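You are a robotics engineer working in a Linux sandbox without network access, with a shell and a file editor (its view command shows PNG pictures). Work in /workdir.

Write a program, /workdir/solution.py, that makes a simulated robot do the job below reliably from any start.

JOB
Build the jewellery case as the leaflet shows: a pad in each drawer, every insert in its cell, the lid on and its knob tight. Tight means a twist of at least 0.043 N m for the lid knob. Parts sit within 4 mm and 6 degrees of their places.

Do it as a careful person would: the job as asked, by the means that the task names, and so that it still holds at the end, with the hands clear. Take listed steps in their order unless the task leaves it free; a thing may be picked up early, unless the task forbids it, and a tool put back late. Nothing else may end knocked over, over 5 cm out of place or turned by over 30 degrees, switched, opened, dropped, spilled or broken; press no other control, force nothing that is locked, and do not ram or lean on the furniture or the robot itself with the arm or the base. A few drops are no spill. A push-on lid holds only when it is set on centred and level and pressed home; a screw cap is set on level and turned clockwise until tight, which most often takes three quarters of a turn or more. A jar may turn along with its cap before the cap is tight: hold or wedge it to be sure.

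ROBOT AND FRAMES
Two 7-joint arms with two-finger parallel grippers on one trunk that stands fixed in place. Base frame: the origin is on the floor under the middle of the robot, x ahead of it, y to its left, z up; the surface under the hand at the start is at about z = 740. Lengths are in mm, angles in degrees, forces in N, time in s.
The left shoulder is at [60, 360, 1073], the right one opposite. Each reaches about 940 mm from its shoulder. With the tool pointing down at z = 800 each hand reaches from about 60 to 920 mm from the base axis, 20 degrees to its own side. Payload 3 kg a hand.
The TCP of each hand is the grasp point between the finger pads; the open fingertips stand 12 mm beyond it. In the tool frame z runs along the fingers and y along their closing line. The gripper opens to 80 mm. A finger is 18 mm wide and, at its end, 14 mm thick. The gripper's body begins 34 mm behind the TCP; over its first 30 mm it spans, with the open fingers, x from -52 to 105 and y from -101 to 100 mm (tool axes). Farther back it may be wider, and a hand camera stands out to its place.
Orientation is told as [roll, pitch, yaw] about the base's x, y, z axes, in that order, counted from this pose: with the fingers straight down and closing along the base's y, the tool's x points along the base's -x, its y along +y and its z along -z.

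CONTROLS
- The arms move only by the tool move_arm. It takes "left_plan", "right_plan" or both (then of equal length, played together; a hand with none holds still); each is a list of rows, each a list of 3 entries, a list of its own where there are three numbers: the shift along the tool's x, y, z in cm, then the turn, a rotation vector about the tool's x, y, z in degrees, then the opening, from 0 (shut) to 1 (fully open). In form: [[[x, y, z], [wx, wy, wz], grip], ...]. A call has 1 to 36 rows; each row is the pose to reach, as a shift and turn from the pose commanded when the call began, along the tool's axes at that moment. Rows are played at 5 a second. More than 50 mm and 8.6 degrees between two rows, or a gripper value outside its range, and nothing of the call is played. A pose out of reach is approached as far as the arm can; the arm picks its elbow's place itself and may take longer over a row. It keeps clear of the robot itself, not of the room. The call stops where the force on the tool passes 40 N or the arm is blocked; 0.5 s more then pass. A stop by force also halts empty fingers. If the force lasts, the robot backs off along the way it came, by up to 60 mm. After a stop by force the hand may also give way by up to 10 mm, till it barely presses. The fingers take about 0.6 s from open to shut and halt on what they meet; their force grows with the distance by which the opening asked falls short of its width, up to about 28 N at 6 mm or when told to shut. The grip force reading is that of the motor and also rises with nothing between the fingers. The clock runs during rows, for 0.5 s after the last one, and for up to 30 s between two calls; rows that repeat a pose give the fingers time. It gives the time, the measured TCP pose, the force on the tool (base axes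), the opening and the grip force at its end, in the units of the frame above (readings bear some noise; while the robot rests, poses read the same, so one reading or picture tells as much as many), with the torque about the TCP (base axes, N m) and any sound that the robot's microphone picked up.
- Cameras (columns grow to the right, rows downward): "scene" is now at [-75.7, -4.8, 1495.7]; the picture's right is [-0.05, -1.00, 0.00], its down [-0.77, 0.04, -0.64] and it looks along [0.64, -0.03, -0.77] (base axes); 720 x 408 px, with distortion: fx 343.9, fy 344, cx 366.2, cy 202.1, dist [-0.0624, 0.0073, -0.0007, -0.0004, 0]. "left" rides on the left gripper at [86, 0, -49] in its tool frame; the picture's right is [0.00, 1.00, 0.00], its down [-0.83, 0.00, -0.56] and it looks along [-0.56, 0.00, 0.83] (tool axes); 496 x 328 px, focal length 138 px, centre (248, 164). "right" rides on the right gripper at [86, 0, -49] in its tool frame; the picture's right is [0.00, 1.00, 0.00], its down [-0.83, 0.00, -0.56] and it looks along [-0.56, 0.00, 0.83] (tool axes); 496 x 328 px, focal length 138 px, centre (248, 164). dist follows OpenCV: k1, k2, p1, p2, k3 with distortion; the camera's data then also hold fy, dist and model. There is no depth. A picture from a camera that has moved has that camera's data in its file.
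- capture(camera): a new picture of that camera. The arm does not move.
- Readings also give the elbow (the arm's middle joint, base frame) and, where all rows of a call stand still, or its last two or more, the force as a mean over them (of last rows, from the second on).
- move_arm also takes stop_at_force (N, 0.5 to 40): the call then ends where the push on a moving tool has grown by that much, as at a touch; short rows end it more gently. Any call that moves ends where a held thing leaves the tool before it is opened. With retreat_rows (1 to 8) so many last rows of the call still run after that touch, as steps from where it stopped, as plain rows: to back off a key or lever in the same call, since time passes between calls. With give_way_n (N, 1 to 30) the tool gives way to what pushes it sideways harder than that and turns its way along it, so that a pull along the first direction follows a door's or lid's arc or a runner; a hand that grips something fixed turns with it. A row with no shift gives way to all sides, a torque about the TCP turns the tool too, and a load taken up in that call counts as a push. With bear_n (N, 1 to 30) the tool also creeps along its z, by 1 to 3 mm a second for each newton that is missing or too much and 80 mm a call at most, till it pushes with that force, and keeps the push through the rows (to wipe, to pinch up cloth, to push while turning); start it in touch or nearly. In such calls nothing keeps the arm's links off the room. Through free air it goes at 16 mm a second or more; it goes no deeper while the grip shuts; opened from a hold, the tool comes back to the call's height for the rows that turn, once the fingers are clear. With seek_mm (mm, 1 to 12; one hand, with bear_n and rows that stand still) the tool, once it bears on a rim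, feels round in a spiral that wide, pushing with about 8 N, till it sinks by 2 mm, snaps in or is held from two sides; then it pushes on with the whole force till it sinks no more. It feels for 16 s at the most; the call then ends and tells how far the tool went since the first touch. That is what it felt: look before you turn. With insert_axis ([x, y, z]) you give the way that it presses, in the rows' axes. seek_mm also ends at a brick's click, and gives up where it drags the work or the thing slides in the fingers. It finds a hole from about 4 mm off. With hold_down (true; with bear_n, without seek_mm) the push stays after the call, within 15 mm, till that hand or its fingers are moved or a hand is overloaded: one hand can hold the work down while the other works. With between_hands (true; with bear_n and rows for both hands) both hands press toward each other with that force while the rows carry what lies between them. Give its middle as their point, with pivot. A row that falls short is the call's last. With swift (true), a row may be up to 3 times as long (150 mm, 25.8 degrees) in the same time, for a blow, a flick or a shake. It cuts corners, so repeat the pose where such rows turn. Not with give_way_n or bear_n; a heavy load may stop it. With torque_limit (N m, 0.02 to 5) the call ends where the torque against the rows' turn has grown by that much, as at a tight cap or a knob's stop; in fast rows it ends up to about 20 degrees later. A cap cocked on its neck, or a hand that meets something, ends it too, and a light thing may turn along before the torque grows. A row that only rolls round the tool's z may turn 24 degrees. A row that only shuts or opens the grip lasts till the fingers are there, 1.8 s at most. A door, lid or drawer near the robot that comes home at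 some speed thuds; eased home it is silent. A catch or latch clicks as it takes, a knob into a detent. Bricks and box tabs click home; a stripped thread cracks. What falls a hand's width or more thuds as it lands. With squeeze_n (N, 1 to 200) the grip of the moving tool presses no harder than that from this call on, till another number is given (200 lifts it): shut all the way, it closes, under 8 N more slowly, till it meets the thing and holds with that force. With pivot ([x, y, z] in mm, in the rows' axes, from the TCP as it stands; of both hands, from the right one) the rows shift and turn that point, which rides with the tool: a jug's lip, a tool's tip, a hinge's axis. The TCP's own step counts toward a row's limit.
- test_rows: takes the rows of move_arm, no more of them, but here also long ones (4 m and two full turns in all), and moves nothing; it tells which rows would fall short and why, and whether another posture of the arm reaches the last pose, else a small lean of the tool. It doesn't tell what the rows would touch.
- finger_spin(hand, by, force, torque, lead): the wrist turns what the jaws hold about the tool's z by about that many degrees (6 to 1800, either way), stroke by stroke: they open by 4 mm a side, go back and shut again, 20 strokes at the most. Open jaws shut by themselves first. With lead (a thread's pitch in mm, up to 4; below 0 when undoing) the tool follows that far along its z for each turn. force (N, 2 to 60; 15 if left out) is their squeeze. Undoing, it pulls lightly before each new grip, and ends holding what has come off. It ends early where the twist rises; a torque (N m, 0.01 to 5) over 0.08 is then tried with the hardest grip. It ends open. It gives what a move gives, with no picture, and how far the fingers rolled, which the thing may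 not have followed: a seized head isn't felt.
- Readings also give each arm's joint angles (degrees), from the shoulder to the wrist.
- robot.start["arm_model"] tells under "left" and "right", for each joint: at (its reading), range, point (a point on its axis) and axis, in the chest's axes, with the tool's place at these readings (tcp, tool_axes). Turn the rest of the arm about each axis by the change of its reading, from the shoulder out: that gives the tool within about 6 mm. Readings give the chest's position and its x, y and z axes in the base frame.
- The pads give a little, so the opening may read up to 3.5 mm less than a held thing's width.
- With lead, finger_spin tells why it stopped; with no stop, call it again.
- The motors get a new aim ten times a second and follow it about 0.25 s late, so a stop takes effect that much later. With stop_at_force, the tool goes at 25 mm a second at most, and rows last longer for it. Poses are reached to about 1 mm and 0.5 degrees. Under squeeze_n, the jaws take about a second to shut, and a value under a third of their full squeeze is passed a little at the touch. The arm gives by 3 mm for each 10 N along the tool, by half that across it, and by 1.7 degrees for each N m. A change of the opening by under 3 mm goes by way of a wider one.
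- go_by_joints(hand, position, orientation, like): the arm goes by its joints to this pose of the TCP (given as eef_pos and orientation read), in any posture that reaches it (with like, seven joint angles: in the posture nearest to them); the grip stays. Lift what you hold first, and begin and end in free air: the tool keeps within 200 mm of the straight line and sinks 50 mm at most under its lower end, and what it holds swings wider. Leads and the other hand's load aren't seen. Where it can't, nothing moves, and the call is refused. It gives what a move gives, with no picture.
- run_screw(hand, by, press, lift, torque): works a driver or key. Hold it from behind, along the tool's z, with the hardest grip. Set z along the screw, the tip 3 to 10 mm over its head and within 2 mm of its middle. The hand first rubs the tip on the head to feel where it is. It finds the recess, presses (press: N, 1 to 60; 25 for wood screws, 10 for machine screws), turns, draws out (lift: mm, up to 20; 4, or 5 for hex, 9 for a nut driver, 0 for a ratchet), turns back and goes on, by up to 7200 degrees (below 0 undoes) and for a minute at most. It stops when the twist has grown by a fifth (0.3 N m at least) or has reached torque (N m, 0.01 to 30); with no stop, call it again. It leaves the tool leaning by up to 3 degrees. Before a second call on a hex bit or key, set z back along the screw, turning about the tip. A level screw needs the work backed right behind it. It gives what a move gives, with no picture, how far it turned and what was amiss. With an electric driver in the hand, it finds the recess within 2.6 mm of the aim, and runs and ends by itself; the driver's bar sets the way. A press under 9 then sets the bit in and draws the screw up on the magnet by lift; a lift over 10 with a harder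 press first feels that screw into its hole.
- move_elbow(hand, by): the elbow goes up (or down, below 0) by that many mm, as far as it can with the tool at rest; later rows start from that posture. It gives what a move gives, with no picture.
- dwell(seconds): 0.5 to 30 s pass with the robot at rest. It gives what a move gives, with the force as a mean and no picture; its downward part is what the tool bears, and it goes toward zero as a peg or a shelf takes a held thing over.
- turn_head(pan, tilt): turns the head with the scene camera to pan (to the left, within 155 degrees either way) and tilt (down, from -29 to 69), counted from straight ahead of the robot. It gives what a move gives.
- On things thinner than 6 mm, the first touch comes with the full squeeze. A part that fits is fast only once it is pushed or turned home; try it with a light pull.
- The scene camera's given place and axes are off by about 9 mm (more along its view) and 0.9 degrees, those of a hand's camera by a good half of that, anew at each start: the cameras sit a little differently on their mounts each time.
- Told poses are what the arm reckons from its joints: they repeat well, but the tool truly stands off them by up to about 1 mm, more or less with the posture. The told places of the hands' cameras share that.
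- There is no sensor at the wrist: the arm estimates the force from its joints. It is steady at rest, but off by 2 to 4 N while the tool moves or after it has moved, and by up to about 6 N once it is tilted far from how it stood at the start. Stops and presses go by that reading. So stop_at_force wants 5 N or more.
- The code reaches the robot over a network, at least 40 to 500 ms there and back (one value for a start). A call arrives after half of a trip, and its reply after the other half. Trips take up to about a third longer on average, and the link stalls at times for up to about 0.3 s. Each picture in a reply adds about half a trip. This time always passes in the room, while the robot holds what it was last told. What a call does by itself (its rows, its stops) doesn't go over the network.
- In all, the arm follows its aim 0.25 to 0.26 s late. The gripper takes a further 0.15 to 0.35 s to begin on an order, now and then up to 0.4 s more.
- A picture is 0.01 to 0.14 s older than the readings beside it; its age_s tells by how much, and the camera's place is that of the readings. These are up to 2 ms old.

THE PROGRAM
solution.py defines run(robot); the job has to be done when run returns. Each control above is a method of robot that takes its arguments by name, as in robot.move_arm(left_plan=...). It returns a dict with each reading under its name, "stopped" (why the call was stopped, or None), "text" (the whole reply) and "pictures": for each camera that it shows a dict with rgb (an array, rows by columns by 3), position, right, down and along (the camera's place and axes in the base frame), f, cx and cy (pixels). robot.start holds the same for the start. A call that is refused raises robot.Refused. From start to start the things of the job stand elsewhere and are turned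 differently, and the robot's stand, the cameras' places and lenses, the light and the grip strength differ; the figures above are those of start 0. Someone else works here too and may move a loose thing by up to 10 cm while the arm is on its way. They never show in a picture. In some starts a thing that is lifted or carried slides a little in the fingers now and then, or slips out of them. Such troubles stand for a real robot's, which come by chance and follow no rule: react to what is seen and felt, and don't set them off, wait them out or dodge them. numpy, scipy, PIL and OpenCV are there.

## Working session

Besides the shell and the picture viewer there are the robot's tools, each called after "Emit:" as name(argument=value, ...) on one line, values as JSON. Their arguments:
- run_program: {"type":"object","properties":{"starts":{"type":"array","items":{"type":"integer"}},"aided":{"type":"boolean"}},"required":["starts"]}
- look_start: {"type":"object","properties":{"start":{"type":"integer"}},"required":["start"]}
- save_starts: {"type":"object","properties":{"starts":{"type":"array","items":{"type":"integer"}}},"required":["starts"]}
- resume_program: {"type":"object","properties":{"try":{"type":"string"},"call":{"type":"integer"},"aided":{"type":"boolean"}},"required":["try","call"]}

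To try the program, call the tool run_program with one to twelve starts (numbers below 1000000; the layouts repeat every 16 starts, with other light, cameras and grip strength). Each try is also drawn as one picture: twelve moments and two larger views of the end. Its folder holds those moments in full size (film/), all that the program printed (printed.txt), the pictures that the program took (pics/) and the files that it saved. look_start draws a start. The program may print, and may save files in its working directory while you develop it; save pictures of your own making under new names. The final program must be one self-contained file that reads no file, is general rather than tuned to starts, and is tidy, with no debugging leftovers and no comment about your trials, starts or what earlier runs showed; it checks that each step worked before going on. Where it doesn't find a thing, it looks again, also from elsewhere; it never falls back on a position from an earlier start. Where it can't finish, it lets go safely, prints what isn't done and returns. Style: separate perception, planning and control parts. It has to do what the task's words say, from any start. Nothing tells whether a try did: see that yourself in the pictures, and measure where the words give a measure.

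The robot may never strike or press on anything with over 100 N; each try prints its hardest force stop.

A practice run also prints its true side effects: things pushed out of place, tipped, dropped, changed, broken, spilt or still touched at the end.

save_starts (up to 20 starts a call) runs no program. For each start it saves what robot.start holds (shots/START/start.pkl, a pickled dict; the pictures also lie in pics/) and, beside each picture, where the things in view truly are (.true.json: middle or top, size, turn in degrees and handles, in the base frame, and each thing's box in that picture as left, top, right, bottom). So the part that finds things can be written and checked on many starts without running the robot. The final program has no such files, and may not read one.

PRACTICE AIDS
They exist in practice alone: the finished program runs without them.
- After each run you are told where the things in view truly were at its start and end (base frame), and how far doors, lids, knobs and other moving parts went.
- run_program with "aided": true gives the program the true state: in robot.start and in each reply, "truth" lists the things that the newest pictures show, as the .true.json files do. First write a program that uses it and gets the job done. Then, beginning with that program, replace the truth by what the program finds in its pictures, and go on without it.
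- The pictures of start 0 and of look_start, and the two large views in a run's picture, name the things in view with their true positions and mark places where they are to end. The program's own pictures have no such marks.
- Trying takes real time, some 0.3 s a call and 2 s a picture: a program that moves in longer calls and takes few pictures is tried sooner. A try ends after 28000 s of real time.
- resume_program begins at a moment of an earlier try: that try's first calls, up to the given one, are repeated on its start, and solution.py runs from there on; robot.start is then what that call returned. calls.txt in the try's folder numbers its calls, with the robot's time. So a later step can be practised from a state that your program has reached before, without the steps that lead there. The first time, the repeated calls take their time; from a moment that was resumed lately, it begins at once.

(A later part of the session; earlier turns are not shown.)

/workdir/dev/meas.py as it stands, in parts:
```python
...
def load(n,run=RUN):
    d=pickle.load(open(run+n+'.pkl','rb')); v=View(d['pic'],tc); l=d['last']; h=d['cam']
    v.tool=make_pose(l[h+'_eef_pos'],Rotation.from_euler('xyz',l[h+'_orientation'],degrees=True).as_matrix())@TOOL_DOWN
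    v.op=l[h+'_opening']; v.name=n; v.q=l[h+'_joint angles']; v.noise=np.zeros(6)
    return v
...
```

Emit:
run_program(starts=[140,141,142,143,144,145,146,147,148,149,150,151])

```text
start 140: the program ran to its end; ended at 1209 s after 555 calls; force stops 0; side effects: none; picture: runs/038_start140/film.png
truly, at the start (base frame, mm): jewellery case middle [789.0, 56.0, 774.0], turned -167.0 degrees; small drawer middle [576.0, 74.0, 755.0], turned 31.0 degrees; drawer pad middle [851.0, 194.0, 748.0], turned -84.0 degrees; small drawer middle [545.0, 207.0, 755.0], turned -109.0 degrees; drawer pad middle [702.0, 215.0, 748.0], turned -93.0 degrees; small drawer middle [489.0, 356.0, 755.0], turned -166.0 degrees; drawer pad middle [767.0, 352.0, 748.0], turned -73.0 degrees; long divider middle [598.0, 451.0, 759.0], turned 5.0 degrees; short divider middle [601.0, 419.0, 759.0], turned 5.0 degrees; short divider middle [604.0, 387.0, 759.0], turned 5.0 degrees; ring roll middle [614.0, -62.0, 748.0], turned 37.0 degrees; ring roll middle [602.0, -137.0, 748.0], turned -128.0 degrees; ring roll middle [503.0, -340.0, 748.0], turned -8.0 degrees; watch pillow middle [613.0, -238.0, 753.0], turned 171.0 degrees; stud pad middle [790.0, -447.0, 748.0], turned 95.0 degrees; watch pillow middle [713.0, -333.0, 753.0], turned 76.0 degrees
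truly, at the end (base frame, mm): jewellery case middle [539.0, -39.0, 774.0], turned 171.0 degrees; small drawer middle [540.0, -33.0, 759.0], turned 171.0 degrees; small drawer middle [595.0, -40.0, 759.0], turned 172.0 degrees; small drawer middle [485.0, -24.0, 759.0], turned 171.0 degrees; long divider middle [540.0, -39.0, 793.0], turned -9.0 degrees; short divider middle [565.0, -43.0, 793.0], turned -98.0 degrees; short divider middle [513.0, -35.0, 793.0], turned -99.0 degrees; ring roll middle [597.0, -7.0, 787.0], turned -9.0 degrees; ring roll middle [595.0, -22.0, 787.0], turned 171.0 degrees; ring roll middle [593.0, -38.0, 787.0], turned -9.0 degrees; watch pillow middle [484.0, -56.0, 792.0], turned 171.0 degrees; stud pad middle [491.0, -7.0, 787.0], turned 171.0 degrees; watch pillow middle [536.0, -64.0, 792.0], turned 171.0 degrees; stud pad middle [543.0, -15.0, 787.0], turned -9.0 degrees; window lid middle [539.0, -39.0, 809.0], turned -8.0 degrees; lid knob middle [539.0, -39.0, 824.0], turned -52.0 degrees
The jewellery case is built.

start 141: the program ran to its end; ended at 1189 s after 548 calls; force stops 0; side effects: none; picture: runs/038_start141/film.png
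truly, at the start (base frame, mm): jewellery case middle [756.0, 11.0, 774.0], turned 28.0 degrees; small drawer middle [626.0, 157.0, 755.0], turned -77.0 degrees; drawer pad middle [496.0, -11.0, 748.0], turned -10.0 degrees; small drawer middle [556.0, 243.0, 755.0], turned -88.0 degrees; drawer pad middle [782.0, 220.0, 748.0], turned -71.0 degrees; small drawer middle [612.0, 328.0, 755.0], turned -96.0 degrees; drawer pad middle [848.0, 310.0, 748.0], turned 88.0 degrees; long divider middle [711.0, 461.0, 759.0], turned 9.0 degrees; short divider middle [716.0, 430.0, 759.0], turned 9.0 degrees; short divider middle [721.0, 398.0, 759.0], turned 9.0 degrees; ring roll middle [586.0, -42.0, 748.0], turned -86.0 degrees; ring roll middle [683.0, -243.0, 748.0], turned -109.0 degrees; ring roll middle [768.0, -181.0, 748.0], turned 92.0 degrees; watch pillow middle [561.0, -274.0, 753.0], turned -17.0 degrees; stud pad middle [604.0, -169.0, 748.0], turned -9.0 degrees; watch pillow middle [555.0, -428.0, 753.0], turned 134.0 degrees
truly, at the end (base frame, mm): jewellery case middle [536.0, -19.0, 774.0], turned 180.0 degrees; small drawer middle [536.0, -12.0, 759.0], turned -180.0 degrees; small drawer middle [591.0, -13.0, 759.0], turned -180.0 degrees; small drawer middle [480.0, -13.0, 759.0], turned 180.0 degrees; long divider middle [536.0, -19.0, 793.0], turned -180.0 degrees; short divider middle [562.0, -19.0, 793.0], turned -90.0 degrees; short divider middle [509.0, -20.0, 793.0], turned -90.0 degrees; ring roll middle [589.0, 6.0, 787.0], turned -1.0 degrees; ring roll middle [589.0, 22.0, 787.0], turned 180.0 degrees; ring roll middle [589.0, -10.0, 787.0], turned -1.0 degrees; watch pillow middle [536.0, -44.0, 792.0], turned 0.0 degrees; stud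 pad middle [536.0, 6.0, 787.0], turned 1.0 degrees; watch pillow middle [483.0, -44.0, 792.0], turned -180.0 degrees; stud pad middle [483.0, 6.0, 787.0], turned -180.0 degrees; window lid middle [536.0, -19.0, 809.0], turned -180.0 degrees; lid knob middle [536.0, -19.0, 824.0], turned -174.0 degrees
The jewellery case is built.

start 142: the program ran to its end; ended at 1377 s after 553 calls; force stops 0; side effects: none; picture: runs/038_start142/film.png
truly, at the start (base frame, mm): jewellery case middle [711.0, -164.0, 774.0], turned -93.0 degrees; small drawer middle [440.0, 75.0, 755.0], turned 171.0 degrees; drawer pad middle [735.0, 80.0, 748.0], turned -9.0 degrees; small drawer middle [501.0, -107.0, 755.0], turned -14.0 degrees; drawer pad middle [624.0, 162.0, 748.0], turned 97.0 degrees; small drawer middle [463.0, 239.0, 755.0], turned -140.0 degrees; drawer pad middle [623.0, 7.0, 748.0], turned 164.0 degrees; long divider middle [627.0, 308.0, 759.0], turned 6.0 degrees; short divider middle [631.0, 277.0, 759.0], turned 6.0 degrees; short divider middle [634.0, 245.0, 759.0], turned 6.0 degrees; ring roll middle [573.0, -561.0, 748.0], turned 109.0 degrees; ring roll middle [506.0, -571.0, 748.0], turned -48.0 degrees; ring roll middle [792.0, -346.0, 748.0], turned -125.0 degrees; watch pillow middle [456.0, -311.0, 753.0], turned 103.0 degrees; stud pad middle [585.0, -246.0, 748.0], turned -162.0 degrees; watch pillow middle [493.0, -461.0, 753.0], turned 93.0 degrees
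truly, at the end (base frame, mm): jewellery case middle [519.0, -81.0, 774.0], turned 105.0 degrees; long divider middle [519.0, -81.0, 793.0], turned -75.0 degrees; short divider middle [526.0, -106.0, 793.0], turned -165.0 degrees; short divider middle [512.0, -56.0, 793.0], turned -165.0 degrees; ring roll middle [557.0, -125.0, 787.0], turned 105.0 degrees; ring roll middle [572.0, -121.0, 787.0], turned -75.0 degrees; watch pillow middle [495.0, -87.0, 792.0], turned -75.0 degrees; stud pad middle [543.0, -74.0, 787.0], turned 105.0 degrees; watch pillow middle [482.0, -37.0, 792.0], turned 105.0 degrees; stud pad middle [529.0, -24.0, 787.0], turned -74.0 degrees; window lid middle [519.0, -81.0, 809.0], turned -74.0 degrees; lid knob middle [519.0, -81.0, 824.0], turned -69.0 degrees; ring box lid middle [611.0, 653.0, 750.0], turned 7.0 degrees; ring box lid middle [609.0, 745.0, 750.0], turned -99.0 degrees; earring box lid middle [731.0, 652.0, 748.0], turned 86.0 degrees; yellow t-shirt middle [560.0, -788.0, 773.0], its own corners (two of the hem, then the upper outer ends) [[540.0, -837.0, 746.0], [545.0, -771.0, 745.0], [539.0, -703.0, 745.0], [597.0, -854.0, 745.0]], the middle of its top edge [575.0, -733.0, 765.0], 20% lying open
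The jewellery case is built.

start 143: the program ran to its end; ended at 1122 s after 507 calls; force stops 0; side effects: none; picture: runs/038_start143/film.png
truly, at the start (base frame, mm): jewellery case middle [745.0, -22.0, 774.0], turned -23.0 degrees; small drawer middle [501.0, 86.0, 755.0], turned -93.0 degrees; drawer pad middle [541.0, -20.0, 748.0], turned -50.0 degrees; small drawer middle [618.0, 181.0, 755.0], turned -89.0 degrees; drawer pad middle [720.0, 300.0, 748.0], turned -109.0 degrees; small drawer middle [460.0, 286.0, 755.0], turned -154.0 degrees; drawer pad middle [759.0, 153.0, 748.0], turned 7.0 degrees; long divider middle [587.0, 431.0, 759.0], turned 1.0 degrees; short divider middle [587.0, 399.0, 759.0], turned 1.0 degrees; short divider middle [588.0, 367.0, 759.0], turned 1.0 degrees; ring roll middle [521.0, -235.0, 748.0], turned -17.0 degrees; ring roll middle [651.0, -411.0, 748.0], turned -116.0 degrees; ring roll middle [583.0, -505.0, 748.0], turned 158.0 degrees; watch pillow middle [590.0, -159.0, 753.0], turned -176.0 degrees; stud pad middle [512.0, -394.0, 748.0], turned 140.0 degrees; watch pillow middle [485.0, -156.0, 753.0], turned 168.0 degrees
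truly, at the end (base frame, mm): jewellery case middle [497.0, 23.0, 774.0], turned 85.0 degrees; small drawer middle [509.0, 78.0, 759.0], turned 85.0 degrees; small drawer middle [500.0, -33.0, 759.0], turned 85.0 degrees; small drawer middle [504.0, 22.0, 759.0], turned 85.0 degrees; long divider middle [497.0, 23.0, 793.0], turned -95.0 degrees; short divider middle [495.0, -3.0, 793.0], turned 175.0 degrees; short divider middle [500.0, 50.0, 793.0], turned 175.0 degrees; ring roll middle [502.0, -31.0, 787.0], turned -95.0 degrees; ring roll middle [534.0, -32.0, 787.0], turned -95.0 degrees; ring roll middle [519.0, -31.0, 787.0], turned 85.0 degrees; watch pillow middle [477.0, 77.0, 792.0], turned -95.0 degrees; stud pad middle [522.0, 20.0, 787.0], turned 85.0 degrees; watch pillow middle [472.0, 25.0, 792.0], turned 85.0 degrees; stud pad middle [527.0, 73.0, 787.0], turned -95.0 degrees; window lid middle [497.0, 23.0, 809.0], turned 86.0 degrees; lid knob middle [497.0, 23.0, 824.0], turned 158.0 degrees
The jewellery case is built.

start 144: the program ran to its end; ended at 1069 s after 483 calls; force stops 0; side effects: none; picture: runs/038_start144/film.png
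truly, at the start (base frame, mm): jewellery case middle [618.0, -116.0, 774.0], turned 87.0 degrees; small drawer middle [503.0, -53.0, 755.0], turned 10.0 degrees; drawer pad middle [677.0, 41.0, 748.0], turned -125.0 degrees; small drawer middle [399.0, 27.0, 755.0], turned -15.0 degrees; drawer pad middle [642.0, 149.0, 748.0], turned 88.0 degrees; small drawer middle [456.0, 169.0, 755.0], turned 158.0 degrees; drawer pad middle [613.0, 236.0, 748.0], turned 100.0 degrees; long divider middle [542.0, 378.0, 759.0], turned 1.0 degrees; short divider middle [543.0, 346.0, 759.0], turned 1.0 degrees; short divider middle [544.0, 314.0, 759.0], turned 1.0 degrees; ring roll middle [659.0, -529.0, 748.0], turned -32.0 degrees; ring roll middle [406.0, -405.0, 748.0], turned -30.0 degrees; ring roll middle [524.0, -454.0, 748.0], turned 70.0 degrees; watch pillow middle [410.0, -89.0, 753.0], turned 120.0 degrees; stud pad middle [469.0, -321.0, 748.0], turned -170.0 degrees; watch pillow middle [486.0, -207.0, 753.0], turned -3.0 degrees
truly, at the end (base frame, mm): jewellery case middle [621.0, -103.0, 774.0], turned -140.0 degrees; small drawer middle [660.0, -63.0, 759.0], turned -140.0 degrees; small drawer middle [574.0, -134.0, 759.0], turned -140.0 degrees; small drawer middle [618.0, -98.0, 759.0], turned -140.0 degrees; long divider middle [622.0, -103.0, 793.0], turned -140.0 degrees; short divider middle [642.0, -86.0, 793.0], turned -50.0 degrees; short divider middle [602.0, -120.0, 793.0], turned -51.0 degrees; ring roll middle [646.0, -50.0, 787.0], turned 39.0 degrees; ring roll middle [636.0, -38.0, 787.0], turned 40.0 degrees; ring roll middle [656.0, -62.0, 787.0], turned -141.0 degrees; watch pillow middle [596.0, -156.0, 792.0], turned 40.0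 degrees; stud pad middle [606.0, -84.0, 787.0], turned -141.0 degrees; watch pillow middle [638.0, -123.0, 792.0], turned 39.0 degrees; stud pad middle [565.0, -118.0, 787.0], turned -140.0 degrees; window lid middle [621.0, -103.0, 809.0], turned -140.0 degrees; lid knob middle [621.0, -103.0, 824.0], turned 1.0 degrees
The jewellery case is built.

start 145: the program ran to its end; ended at 1270 s after 506 calls; force stops 0; side effects: none; picture: runs/038_start145/film.png
truly, at the start (base frame, mm): jewellery case middle [712.0, 83.0, 774.0], turned -131.0 degrees; small drawer middle [429.0, 2.0, 755.0], turned -179.0 degrees; drawer pad middle [550.0, 7.0, 748.0], turned 146.0 degrees; small drawer middle [463.0, 281.0, 755.0], turned -175.0 degrees; drawer pad middle [876.0, 250.0, 748.0], turned 107.0 degrees; small drawer middle [579.0, 269.0, 755.0], turned -33.0 degrees; drawer pad middle [756.0, 397.0, 748.0], turned 37.0 degrees; long divider middle [541.0, 507.0, 759.0], turned 4.0 degrees; short divider middle [543.0, 475.0, 759.0], turned 4.0 degrees; short divider middle [546.0, 443.0, 759.0], turned 4.0 degrees; ring roll middle [485.0, -230.0, 748.0], turned -90.0 degrees; ring roll middle [503.0, -353.0, 748.0], turned 85.0 degrees; ring roll middle [548.0, -123.0, 748.0], turned -117.0 degrees; watch pillow middle [482.0, 144.0, 753.0], turned -82.0 degrees; stud pad middle [551.0, -246.0, 748.0], turned -98.0 degrees; watch pillow middle [572.0, -351.0, 753.0], turned -123.0 degrees
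truly, at the end (base frame, mm): jewellery case middle [640.0, 99.0, 774.0], turned 145.0 degrees; small drawer middle [688.0, 73.0, 759.0], turned 145.0 degrees; small drawer middle [598.0, 136.0, 759.0], turned 145.0 degrees; small drawer middle [643.0, 105.0, 759.0], turned 145.0 degrees; long divider middle [640.0, 99.0, 793.0], turned -35.0 degrees; short divider middle [661.0, 84.0, 793.0], turned -125.0 degrees; short divider middle [618.0, 114.0, 793.0], turned -125.0 degrees; ring roll middle [688.0, 77.0, 787.0], turned -35.0 degrees; ring roll middle [698.0, 90.0, 787.0], turned 145.0 degrees; ring roll middle [707.0, 102.0, 787.0], turned -35.0 degrees; watch pillow middle [625.0, 78.0, 792.0], turned 145.0 degrees; stud pad middle [654.0, 121.0, 787.0], turned -35.0 degrees; watch pillow middle [582.0, 109.0, 792.0], turned -35.0 degrees; stud pad middle [611.0, 150.0, 787.0], turned -36.0 degrees; window lid middle [640.0, 99.0, 809.0], turned 145.0 degrees; lid knob middle [640.0, 99.0, 824.0], turned 68.0 degrees
The jewellery case is built.

start 146: the program ran to its end; ended at 1261 s after 542 calls; force stops 1, the hardest at 40 N; side effects: none; picture: runs/038_start146/film.png
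truly, at the start (base frame, mm): jewellery case middle [752.0, 15.0, 774.0], turned 171.0 degrees; small drawer middle [496.0, 66.0, 755.0], turned 115.0 degrees; drawer pad middle [630.0, 166.0, 748.0], turned -90.0 degrees; small drawer middle [501.0, 194.0, 755.0], turned -88.0 degrees; drawer pad middle [575.0, -124.0, 748.0], turned 152.0 degrees; small drawer middle [539.0, 297.0, 755.0], turned -97.0 degrees; drawer pad middle [802.0, 175.0, 748.0], turned 140.0 degrees; long divider middle [667.0, 429.0, 759.0], turned -3.0 degrees; short divider middle [665.0, 397.0, 759.0], turned -3.0 degrees; short divider middle [663.0, 365.0, 759.0], turned -3.0 degrees; ring roll middle [449.0, -491.0, 748.0], turned -78.0 degrees; ring roll middle [767.0, -393.0, 748.0], turned -104.0 degrees; ring roll middle [441.0, -195.0, 748.0], turned 121.0 degrees; watch pillow middle [607.0, -427.0, 753.0], turned 170.0 degrees; stud pad middle [451.0, -35.0, 748.0], turned 33.0 degrees; watch pillow middle [547.0, -255.0, 753.0], turned -99.0 degrees
truly, at the end (base frame, mm): jewellery case middle [650.0, -25.0, 774.0], turned -99.0 degrees; small drawer middle [651.0, 31.0, 759.0], turned -99.0 degrees; small drawer middle [643.0, -23.0, 759.0], turned -99.0 degrees; small drawer middle [634.0, -79.0, 759.0], turned -99.0 degrees; long divider middle [650.0, -25.0, 793.0], turned -99.0 degrees; short divider middle [654.0, 1.0, 793.0], turned -8.0 degrees; short divider middle [646.0, -51.0, 793.0], turned -9.0 degrees; ring roll middle [634.0, 31.0, 787.0], turned 81.0 degrees; ring roll middle [649.0, 28.0, 787.0], turned 81.0 degrees; ring roll middle [618.0, 32.0, 787.0], turned -99.0 degrees; watch pillow middle [666.0, -81.0, 792.0], turned 81.0 degrees; stud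 pad middle [618.0, -73.0, 787.0], turned -99.0 degrees; watch pillow middle [675.0, -29.0, 792.0], turned -99.0 degrees; stud pad middle [626.0, -22.0, 787.0], turned 81.0 degrees; window lid middle [650.0, -25.0, 809.0], turned -98.0 degrees; lid knob middle [650.0, -25.0, 824.0], turned -140.0 degrees
The jewellery case is built.

start 147: the program ran to its end; ended at 1150 s after 492 calls; force stops 0; side effects: none; picture: runs/038_start147/film.png
truly, at the start (base frame, mm): jewellery case middle [695.0, -9.0, 774.0], turned -147.0 degrees; small drawer middle [485.0, 4.0, 755.0], turned -92.0 degrees; drawer pad middle [715.0, 158.0, 748.0], turned -100.0 degrees; small drawer middle [482.0, 223.0, 755.0], turned -90.0 degrees; drawer pad middle [622.0, 285.0, 748.0], turned -35.0 degrees; small drawer middle [467.0, 91.0, 755.0], turned 107.0 degrees; drawer pad middle [448.0, 398.0, 748.0], turned 21.0 degrees; long divider middle [594.0, 478.0, 759.0], turned 4.0 degrees; short divider middle [596.0, 447.0, 759.0], turned 4.0 degrees; short divider middle [598.0, 415.0, 759.0], turned 4.0 degrees; ring roll middle [409.0, -243.0, 748.0], turned -54.0 degrees; ring roll middle [438.0, -323.0, 748.0], turned -118.0 degrees; ring roll middle [757.0, -459.0, 748.0], turned 161.0 degrees; watch pillow middle [421.0, -101.0, 753.0], turned 152.0 degrees; stud pad middle [586.0, -396.0, 748.0], turned 148.0 degrees; watch pillow middle [455.0, -430.0, 753.0], turned -29.0 degrees
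truly, at the end (base frame, mm): jewellery case middle [580.0, -2.0, 774.0], turned -176.0 degrees; small drawer middle [524.0, 0.0, 759.0], turned -176.0 degrees; small drawer middle [634.0, 9.0, 759.0], turned -176.0 degrees; small drawer middle [579.0, 5.0, 759.0], turned -176.0 degrees; long divider middle [580.0, -2.0, 793.0], turned -176.0 degrees; short divider middle [606.0, 0.0, 793.0], turned -85.0 degrees; short divider middle [553.0, -4.0, 793.0], turned -86.0 degrees; ring roll middle [632.0, 12.0, 787.0], turned 4.0 degrees; ring roll middle [628.0, 43.0, 787.0], turned -176.0 degrees; ring roll middle [630.0, 28.0, 787.0], turned 4.0 degrees; watch pillow middle [581.0, -28.0, 792.0], turned -176.0 degrees; stud pad middle [577.0, 23.0, 787.0], turned -176.0 degrees; watch pillow middle [529.0, -31.0, 792.0], turned -175.0 degrees; stud pad middle [525.0, 19.0, 787.0], turned 4.0 degrees; window lid middle [579.0, -2.0, 809.0], turned 5.0 degrees; lid knob middle [579.0, -2.0, 824.0], turned -30.0 degrees
The jewellery case is built.

start 148: the program ran to its end; ended at 1343 s after 573 calls; force stops 0; side effects: none; picture: runs/038_start148/film.png
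truly, at the start (base frame, mm): jewellery case middle [707.0, -215.0, 774.0], turned -1.0 degrees; small drawer middle [507.0, -24.0, 755.0], turned -89.0 degrees; drawer pad middle [759.0, -15.0, 748.0], turned -172.0 degrees; small drawer middle [651.0, -87.0, 755.0], turned -91.0 degrees; drawer pad middle [635.0, 77.0, 748.0], turned 172.0 degrees; small drawer middle [478.0, 251.0, 755.0], turned -104.0 degrees; drawer pad middle [818.0, 169.0, 748.0], turned -9.0 degrees; long divider middle [633.0, 336.0, 759.0], turned 2.0 degrees; short divider middle [634.0, 304.0, 759.0], turned 2.0 degrees; short divider middle [635.0, 272.0, 759.0], turned 2.0 degrees; ring roll middle [697.0, -606.0, 748.0], turned -133.0 degrees; ring roll middle [693.0, -382.0, 748.0], turned 30.0 degrees; ring roll middle [567.0, -187.0, 748.0], turned 1.0 degrees; watch pillow middle [466.0, -255.0, 753.0], turned -138.0 degrees; stud pad middle [598.0, -404.0, 748.0], turned 49.0 degrees; watch pillow middle [524.0, -132.0, 753.0], turned 89.0 degrees
truly, at the end (base frame, mm): jewellery case middle [498.0, 80.0, 774.0], turned 88.0 degrees; small drawer middle [503.0, 25.0, 759.0], turned 88.0 degrees; small drawer middle [505.0, 80.0, 759.0], turned 88.0 degrees; small drawer middle [506.0, 135.0, 759.0], turned 88.0 degrees; long divider middle [497.0, 81.0, 793.0], turned -92.0 degrees; short divider middle [497.0, 54.0, 793.0], turned 178.0 degrees; short divider middle [498.0, 107.0, 793.0], turned 178.0 degrees; ring roll middle [520.0, 28.0, 787.0], turned -92.0 degrees; ring roll middle [505.0, 28.0, 787.0], turned -92.0 degrees; ring roll middle [537.0, 27.0, 787.0], turned 88.0 degrees; watch pillow middle [475.0, 134.0, 792.0], turned -92.0 degrees; stud pad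 middle [524.0, 133.0, 787.0], turned 88.0 degrees; watch pillow middle [473.0, 81.0, 792.0], turned 88.0 degrees; stud pad middle [523.0, 80.0, 787.0], turned 88.0 degrees; window lid middle [498.0, 80.0, 809.0], turned -91.0 degrees; lid knob middle [498.0, 80.0, 824.0], turned 90.0 degrees
The jewellery case is built.

start 149: the program ran to its end; ended at 1199 s after 528 calls; force stops 0; side effects: none; picture: runs/038_start149/film.png
truly, at the start (base frame, mm): jewellery case middle [768.0, 106.0, 774.0], turned 85.0 degrees; small drawer middle [622.0, 205.0, 755.0], turned 72.0 degrees; drawer pad middle [699.0, 403.0, 748.0], turned 44.0 degrees; small drawer middle [493.0, 295.0, 755.0], turned -92.0 degrees; drawer pad middle [754.0, 275.0, 748.0], turned 133.0 degrees; small drawer middle [533.0, 371.0, 755.0], turned -86.0 degrees; drawer pad middle [598.0, 50.0, 748.0], turned 111.0 degrees; long divider middle [520.0, 527.0, 759.0], turned 9.0 degrees; short divider middle [525.0, 496.0, 759.0], turned 9.0 degrees; short divider middle [530.0, 464.0, 759.0], turned 9.0 degrees; ring roll middle [518.0, -250.0, 748.0], turned 162.0 degrees; ring roll middle [804.0, -367.0, 748.0], turned 136.0 degrees; ring roll middle [553.0, -70.0, 748.0], turned -113.0 degrees; watch pillow middle [463.0, 112.0, 753.0], turned 49.0 degrees; stud pad middle [481.0, -96.0, 748.0], turned -39.0 degrees; watch pillow middle [491.0, -176.0, 753.0], turned -168.0 degrees
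truly, at the end (base frame, mm): jewellery case middle [606.0, -21.0, 774.0], turned 157.0 degrees; long divider middle [607.0, -21.0, 793.0], turned 157.0 degrees; short divider middle [631.0, -32.0, 793.0], turned -113.0 degrees; short divider middle [582.0, -11.0, 793.0], turned -113.0 degrees; ring roll middle [659.0, -33.0, 787.0], turned 157.0 degrees; ring roll middle [665.0, -18.0, 787.0], turned 157.0 degrees; ring roll middle [672.0, -4.0, 787.0], turned -23.0 degrees; watch pillow middle [596.0, -44.0, 792.0], turned -23.0 degrees; stud pad middle [568.0, 23.0, 787.0], turned -23.0 degrees; watch pillow middle [548.0, -23.0, 792.0], turned 157.0 degrees; stud pad middle [616.0, 2.0, 787.0], turned -23.0 degrees; window lid middle [607.0, -21.0, 809.0], turned 157.0 degrees; lid knob middle [607.0, -21.0, 824.0], turned -5.0 degrees; yellow t-shirt middle [559.0, -588.0, 773.0], its own corners (two of the hem, then the upper outer ends) [[539.0, -637.0, 746.0], [545.0, -571.0, 745.0], [539.0, -503.0, 745.0], [597.0, -654.0, 745.0]], the middle of its top edge [574.0, -533.0, 765.0], 20% lying open; carton tray middle [664.0, -590.0, 775.0], turned -90.0 degrees; yellow t-shirt middle [769.0, -592.0, 773.0], its own corners (two of the hem, then the upper outer ends) [[789.0, -543.0, 746.0], [783.0, -609.0, 745.0], [789.0, -677.0, 745.0], [731.0, -526.0, 745.0]], the middle of its top edge [754.0, -647.0, 765.0], 20% lying open
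The jewellery case is built.

start 150: the program ran to its end; ended at 1317 s after 550 calls; force stops 1, the hardest at 40 N; side effects: none; picture: runs/038_start150/film.png
truly, at the start (base frame, mm): jewellery case middle [446.0, -12.0, 774.0], turned 106.0 degrees; small drawer middle [431.0, 162.0, 755.0], turned -113.0 degrees; drawer pad middle [711.0, 87.0, 748.0], turned -172.0 degrees; small drawer middle [488.0, 281.0, 755.0], turned -129.0 degrees; drawer pad middle [606.0, -8.0, 748.0], turned -26.0 degrees; small drawer middle [364.0, 307.0, 755.0], turned -179.0 degrees; drawer pad middle [617.0, 228.0, 748.0], turned 35.0 degrees; long divider middle [477.0, 461.0, 759.0], turned 4.0 degrees; short divider middle [479.0, 429.0, 759.0], turned 4.0 degrees; short divider middle [482.0, 397.0, 759.0], turned 4.0 degrees; ring roll middle [393.0, -412.0, 748.0], turned 84.0 degrees; ring roll middle [639.0, -435.0, 748.0], turned -37.0 degrees; ring roll middle [342.0, -295.0, 748.0], turned -150.0 degrees; watch pillow middle [464.0, -214.0, 753.0], turned -133.0 degrees; stud pad middle [704.0, -14.0, 748.0], turned 80.0 degrees; watch pillow middle [377.0, -211.0, 753.0], turned 128.0 degrees
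truly, at the end (base frame, mm): jewellery case middle [422.0, -15.0, 774.0], turned 99.0 degrees; long divider middle [422.0, -14.0, 793.0], turned -81.0 degrees; short divider middle [426.0, -41.0, 793.0], turned -171.0 degrees; short divider middle [417.0, 11.0, 793.0], turned -171.0 degrees; ring roll middle [440.0, -65.0, 787.0], turned 99.0 degrees; ring roll middle [456.0, -62.0, 787.0], turned -81.0 degrees; ring roll middle [471.0, -61.0, 787.0], turned -81.0 degrees; watch pillow middle [397.0, -19.0, 792.0], turned -81.0 degrees; stud pad middle [438.0, 42.0, 787.0], turned 99.0 degrees; watch pillow middle [389.0, 33.0, 792.0], turned -80.0 degrees; stud pad middle [446.0, -10.0, 787.0], turned 99.0 degrees; window lid middle [422.0, -14.0, 809.0], turned -80.0 degrees; lid knob middle [422.0, -14.0, 824.0], turned -20.0 degrees; yellow t-shirt middle [669.0, -641.0, 773.0], its own corners (two of the hem, then the upper outer ends) [[689.0, -593.0, 746.0], [684.0, -659.0, 745.0], [690.0, -727.0, 745.0], [631.0, -576.0, 745.0]], the middle of its top edge [654.0, -696.0, 765.0], 20% lying open; carton tray middle [564.0, -640.0, 775.0], turned -90.0 degrees; yellow t-shirt middle [460.0, -638.0, 773.0], its own corners (two of the hem, then the upper outer ends) [[440.0, -687.0, 746.0], [445.0, -621.0, 745.0], [439.0, -553.0, 745.0], [497.0, -704.0, 745.0]], the middle of its top edge [474.0, -583.0, 765.0], 20% lying open
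The jewellery case is built.

start 151: the program ran to its end; ended at 1594 s after 637 calls; force stops 2, the hardest at 46 N; side effects: none; picture: runs/038_start151/film.png
truly, at the start (base frame, mm): jewellery case middle [664.0, -50.0, 774.0], turned -179.0 degrees; small drawer middle [666.0, 68.0, 755.0], turned 94.0 degrees; drawer pad middle [821.0, -61.0, 748.0], turned 54.0 degrees; small drawer middle [564.0, 208.0, 755.0], turned 172.0 degrees; drawer pad middle [815.0, 110.0, 748.0], turned -167.0 degrees; small drawer middle [691.0, 220.0, 755.0], turned 0.0 degrees; drawer pad middle [854.0, 298.0, 748.0], turned -124.0 degrees; long divider middle [696.0, 411.0, 759.0], turned 27.0 degrees; short divider middle [710.0, 382.0, 759.0], turned 27.0 degrees; short divider middle [725.0, 354.0, 759.0], turned 27.0 degrees; ring roll middle [583.0, -483.0, 748.0], turned -69.0 degrees; ring roll middle [648.0, -147.0, 748.0], turned 92.0 degrees; ring roll middle [674.0, -444.0, 748.0], turned -29.0 degrees; watch pillow middle [560.0, -259.0, 753.0], turned 107.0 degrees; stud pad middle [594.0, -170.0, 748.0], turned 97.0 degrees; watch pillow middle [566.0, -389.0, 753.0], turned -97.0 degrees
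truly, at the end (base frame, mm): jewellery case middle [522.0, 255.0, 774.0], turned -63.0 degrees; small drawer middle [516.0, 251.0, 759.0], turned -62.0 degrees; small drawer middle [542.0, 202.0, 759.0], turned -62.0 degrees; small drawer middle [488.0, 298.0, 759.0], turned -63.0 degrees; long divider middle [523.0, 254.0, 793.0], turned -63.0 degrees; short divider middle [511.0, 278.0, 793.0], turned -153.0 degrees; short divider middle [536.0, 231.0, 793.0], turned -151.0 degrees; ring roll middle [583.0, -483.0, 748.0], turned -69.0 degrees; ring roll middle [648.0, -147.0, 748.0], turned 92.0 degrees; ring roll middle [674.0, -444.0, 748.0], turned -29.0 degrees; watch pillow middle [560.0, -259.0, 753.0], turned 107.0 degrees; stud pad middle [594.0, -170.0, 748.0], turned 97.0 degrees; watch pillow middle [566.0, -389.0, 753.0], turned -97.0 degrees; stud pad middle [782.0, -490.0, 748.0], turned 177.0 degrees; window lid middle [821.0, -383.0, 750.0], turned 175.0 degrees; lid knob middle [629.0, -361.0, 751.0], turned -3.0 degrees
Stopped: the short divider is nowhere to be seen. Not done: a short divider, a ring roll, a ring roll, a ring roll, a stud pad, a stud pad, a watch pillow, a watch pillow, the lid, the knob.
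```

```bash
cd /workdir; ls runs/038_start151 runs/038_start151/pics | head -20; ls runs/038_start151/pics | wc -l; cat runs/038_start151/printed.txt; grep -v "move_arm$\|capture$" runs/038_start151/calls.txt | head
```

```text
runs/038_start151:
calls.txt
film
film.png
pics
printed.txt
solution.py

runs/038_start151/pics:
000_left.json
000_left.png
000_right.json
000_right.png
000_scene.json
000_scene.png
005_left.json
005_left.png
008_left.json
008_left.png
010_left.json
366
Stopped: the short divider is nowhere to be seen. Not done: a short divider, a ring roll, a ring roll, a ring roll, a stud pad, a stud pad, a watch pillow, a watch pillow, the lid, the knob.
232 552.0 s go_by_joints
541 1334.8 s go_by_joints
```

View /workdir/runs/038_start151/film.png

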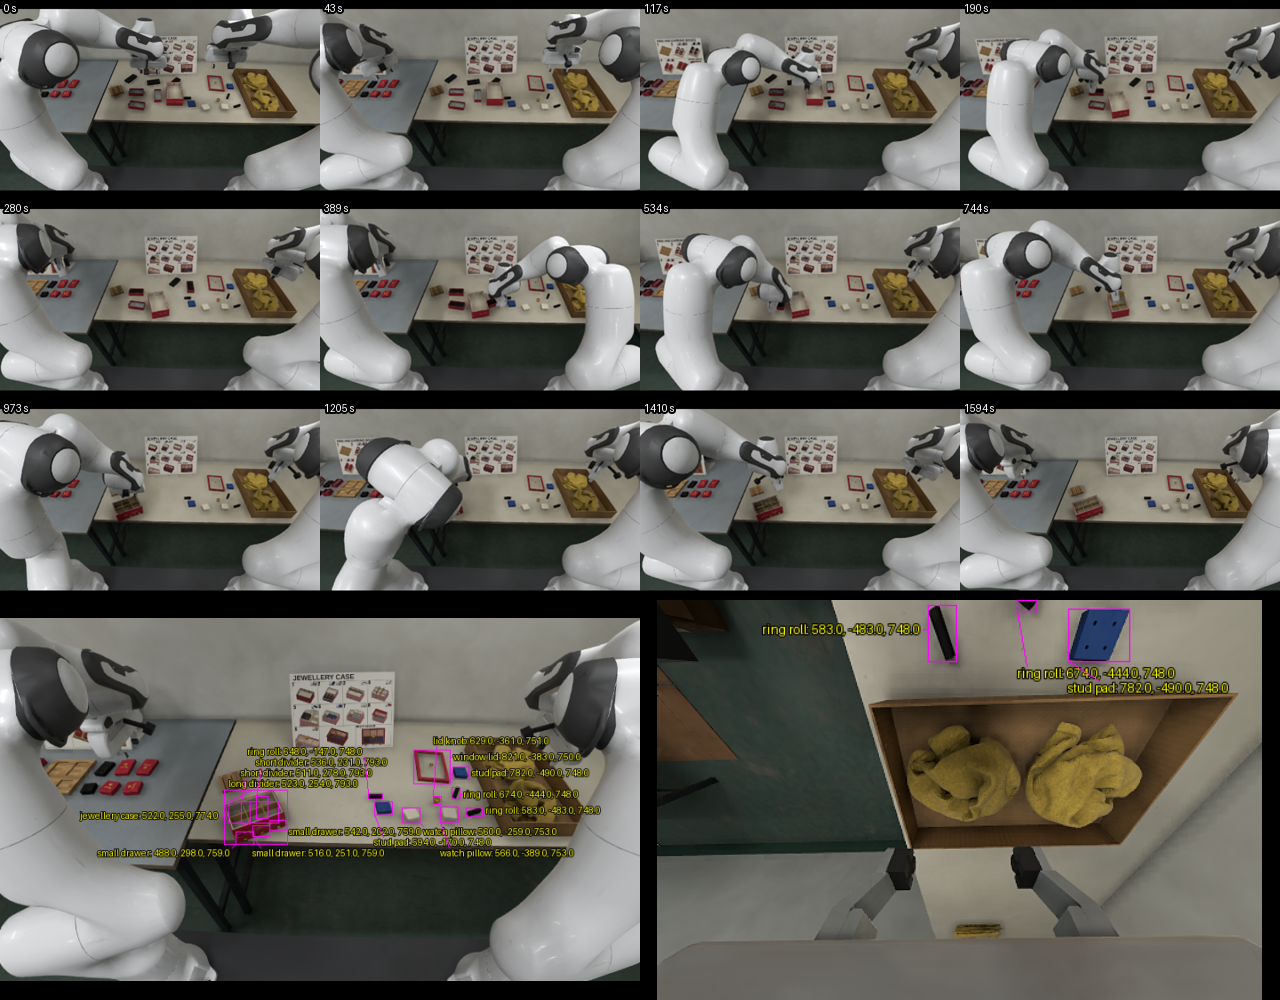

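```bash
cd /workdir && awk '$2>640 && $2<1010 {printf "%s:%s:%s ", $1,$2,substr($4,1,1)}' runs/038_start151/calls.txt; echo; cat > tmp/pp.py <<'E'
import sys,glob,cv2,numpy as np,json
run,lo,hi,c=sys.argv[1],int(sys.argv[2]),int(sys.argv[3]),int(sys.argv[4])
fs=[f for f in sorted(glob.glob(f'/workdir/runs/{run}/pics/*.png')) if lo<=int(f.split('/')[-1].split('_')[0])<=hi]
ims=[]
for f in fs:
    im=cv2.imread(f)[:300,48:448].copy(); j=json.load(open(f[:-4]+'.json')); cv2.putText(im,f.split('/')[-1][:-4]+' %d %d %d'%tuple(j['position']),(3,14),0,0.5,(0,255,255),1); ims.append(im)
ims+=[np.zeros_like(ims[0])]*(-len(ims)%c)
cv2.imwrite('/workdir/tmp/o.png',np.vstack([np.hstack(ims[i:i+c]) for i in range(0,len(ims),c)])); print(len(fs))
E
ls runs/038_start151/pics | grep png | tr '\n' ' ' | sed 's/_left.png/L/g;s/_right.png/R/g'
```

```text
276:641.6:m 277:646.1:m 278:646.4:c 279:650.3:m 280:650.6:c 281:652.6:m 282:654.5:m 283:655.7:m 284:663.4:m 285:663.7:c 286:665.8:m 287:670.5:m 288:671.9:m 289:673.3:m 290:675.5:m 291:679.7:m 292:680.8:m 293:685.0:m 294:685.3:c 295:690.2:m 296:690.6:c 297:692.6:m 298:694.4:m 299:695.9:m 300:703.1:m 301:703.4:c 302:705.5:m 303:707.7:m 304:709.5:m 305:714.1:m 306:715.5:m 307:716.9:m 308:718.7:m 309:723.0:m 310:724.0:m 311:726.1:m 312:726.4:c 313:731.3:m 314:731.7:c 315:733.5:m 316:735.3:m 317:736.8:m 318:743.5:m 319:743.9:c 320:745.9:m 321:748.4:m 322:751.6:m 323:757.5:m 324:760.3:m 325:764.3:m 326:765.6:m 327:767.3:m 328:768.4:m 329:769.8:m 330:772.4:m 331:772.7:c 332:778.0:m 333:778.3:c 334:780.9:m 335:781.2:c 336:786.5:m 337:786.8:c 338:794.6:m 339:795.0:c 340:800.2:m 341:800.5:c 342:802.7:m 343:803.1:c 344:808.3:m 345:808.6:c 346:818.1:m 347:819.9:m 348:821.9:m 349:822.9:m 350:824.4:m 351:829.3:m 352:829.6:c 353:834.8:m 354:835.2:c 355:837.8:m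 356:838.1:c 357:843.3:m 358:843.7:c 359:850.1:m 360:850.4:c 361:855.6:m 362:855.9:c 363:858.2:m 364:858.5:c 365:863.7:m 366:864.0:c 367:872.9:m 368:874.7:m 369:876.5:m 370:878.4:m 371:879.5:m 372:880.9:m 373:885.7:m 374:886.1:c 375:891.3:m 376:891.6:c 377:894.3:m 378:894.7:c 379:899.9:m 380:900.2:c 381:907.6:m 382:908.0:c 383:913.2:m 384:913.5:c 385:915.7:m 386:916.0:c 387:921.3:m 388:921.6:c 389:929.0:m 390:931.0:m 391:932.8:m 392:933.9:m 393:935.3:m 394:940.1:m 395:940.5:c 396:945.7:m 397:946.0:c 398:948.6:m 399:949.0:c 400:954.2:m 401:954.5:c 402:959.2:m 403:959.5:c 404:964.8:m 405:965.1:c 406:967.3:m 407:967.7:c 408:973.0:m 409:973.3:c 410:983.6:m 411:985.4:m 412:987.2:m 413:989.2:m 414:990.3:m 415:991.7:m 416:996.7:m 417:997.0:c 418:1002.3:m 419:1002.6:c 420:1005.2:m 421:1005.5:c 
000L 000R 000_scene.png 005L 008L 010L 013L 015L 020R 022R 025R 027R 030R 033R 046L 059L 071L 073L 079L 095L 108R 110R 117R 133L 143L 145L 151L 167R 177R 179R 194R 203R 209R 213L 224R 226R 241R 249R 256R 259L 273R 284R 286R 301R 309R 316R 319L 321L 327L 336L 338L 344L 355L 357L 363L 375L 377L 379L 382L 384L 386L 388L 390L 398L 400L 402L 404L 406L 408L 410L 412L 421L 423L 425L 427L 429L 431L 433L 436L 443L 445L 447L 449L 451L 453L 455L 458L 466L 468L 470L 472L 474L 477L 479L 481L 483L 485L 487L 489L 491L 493L 495L 497L 500L 502L 504L 506L 514L 516L 518L 520L 523L 525L 527L 529L 537L 539L 541L 543L 545L 548L 550L 552L 554L 556L 558L 560L 562L 564L 566L 568L 570L 573L 575L 577L 579L 581L 583L 585L 587L 589L 591L 593L 599R 601R 603R 605R 607R 610R 612R 614R 623L 626L 628L 630L 632L 634L 636L 638L 645L 647L 649L 651L 653L 656L 658L 660L 662L 664L 666L 668L 670L 672L 674L 676L 678L 680L 682L 684L 688R 690R 692R 694R 
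```

```bash
cd /workdir && python tmp/pp.py 038_start151 344 436 5
```

```text
28
```

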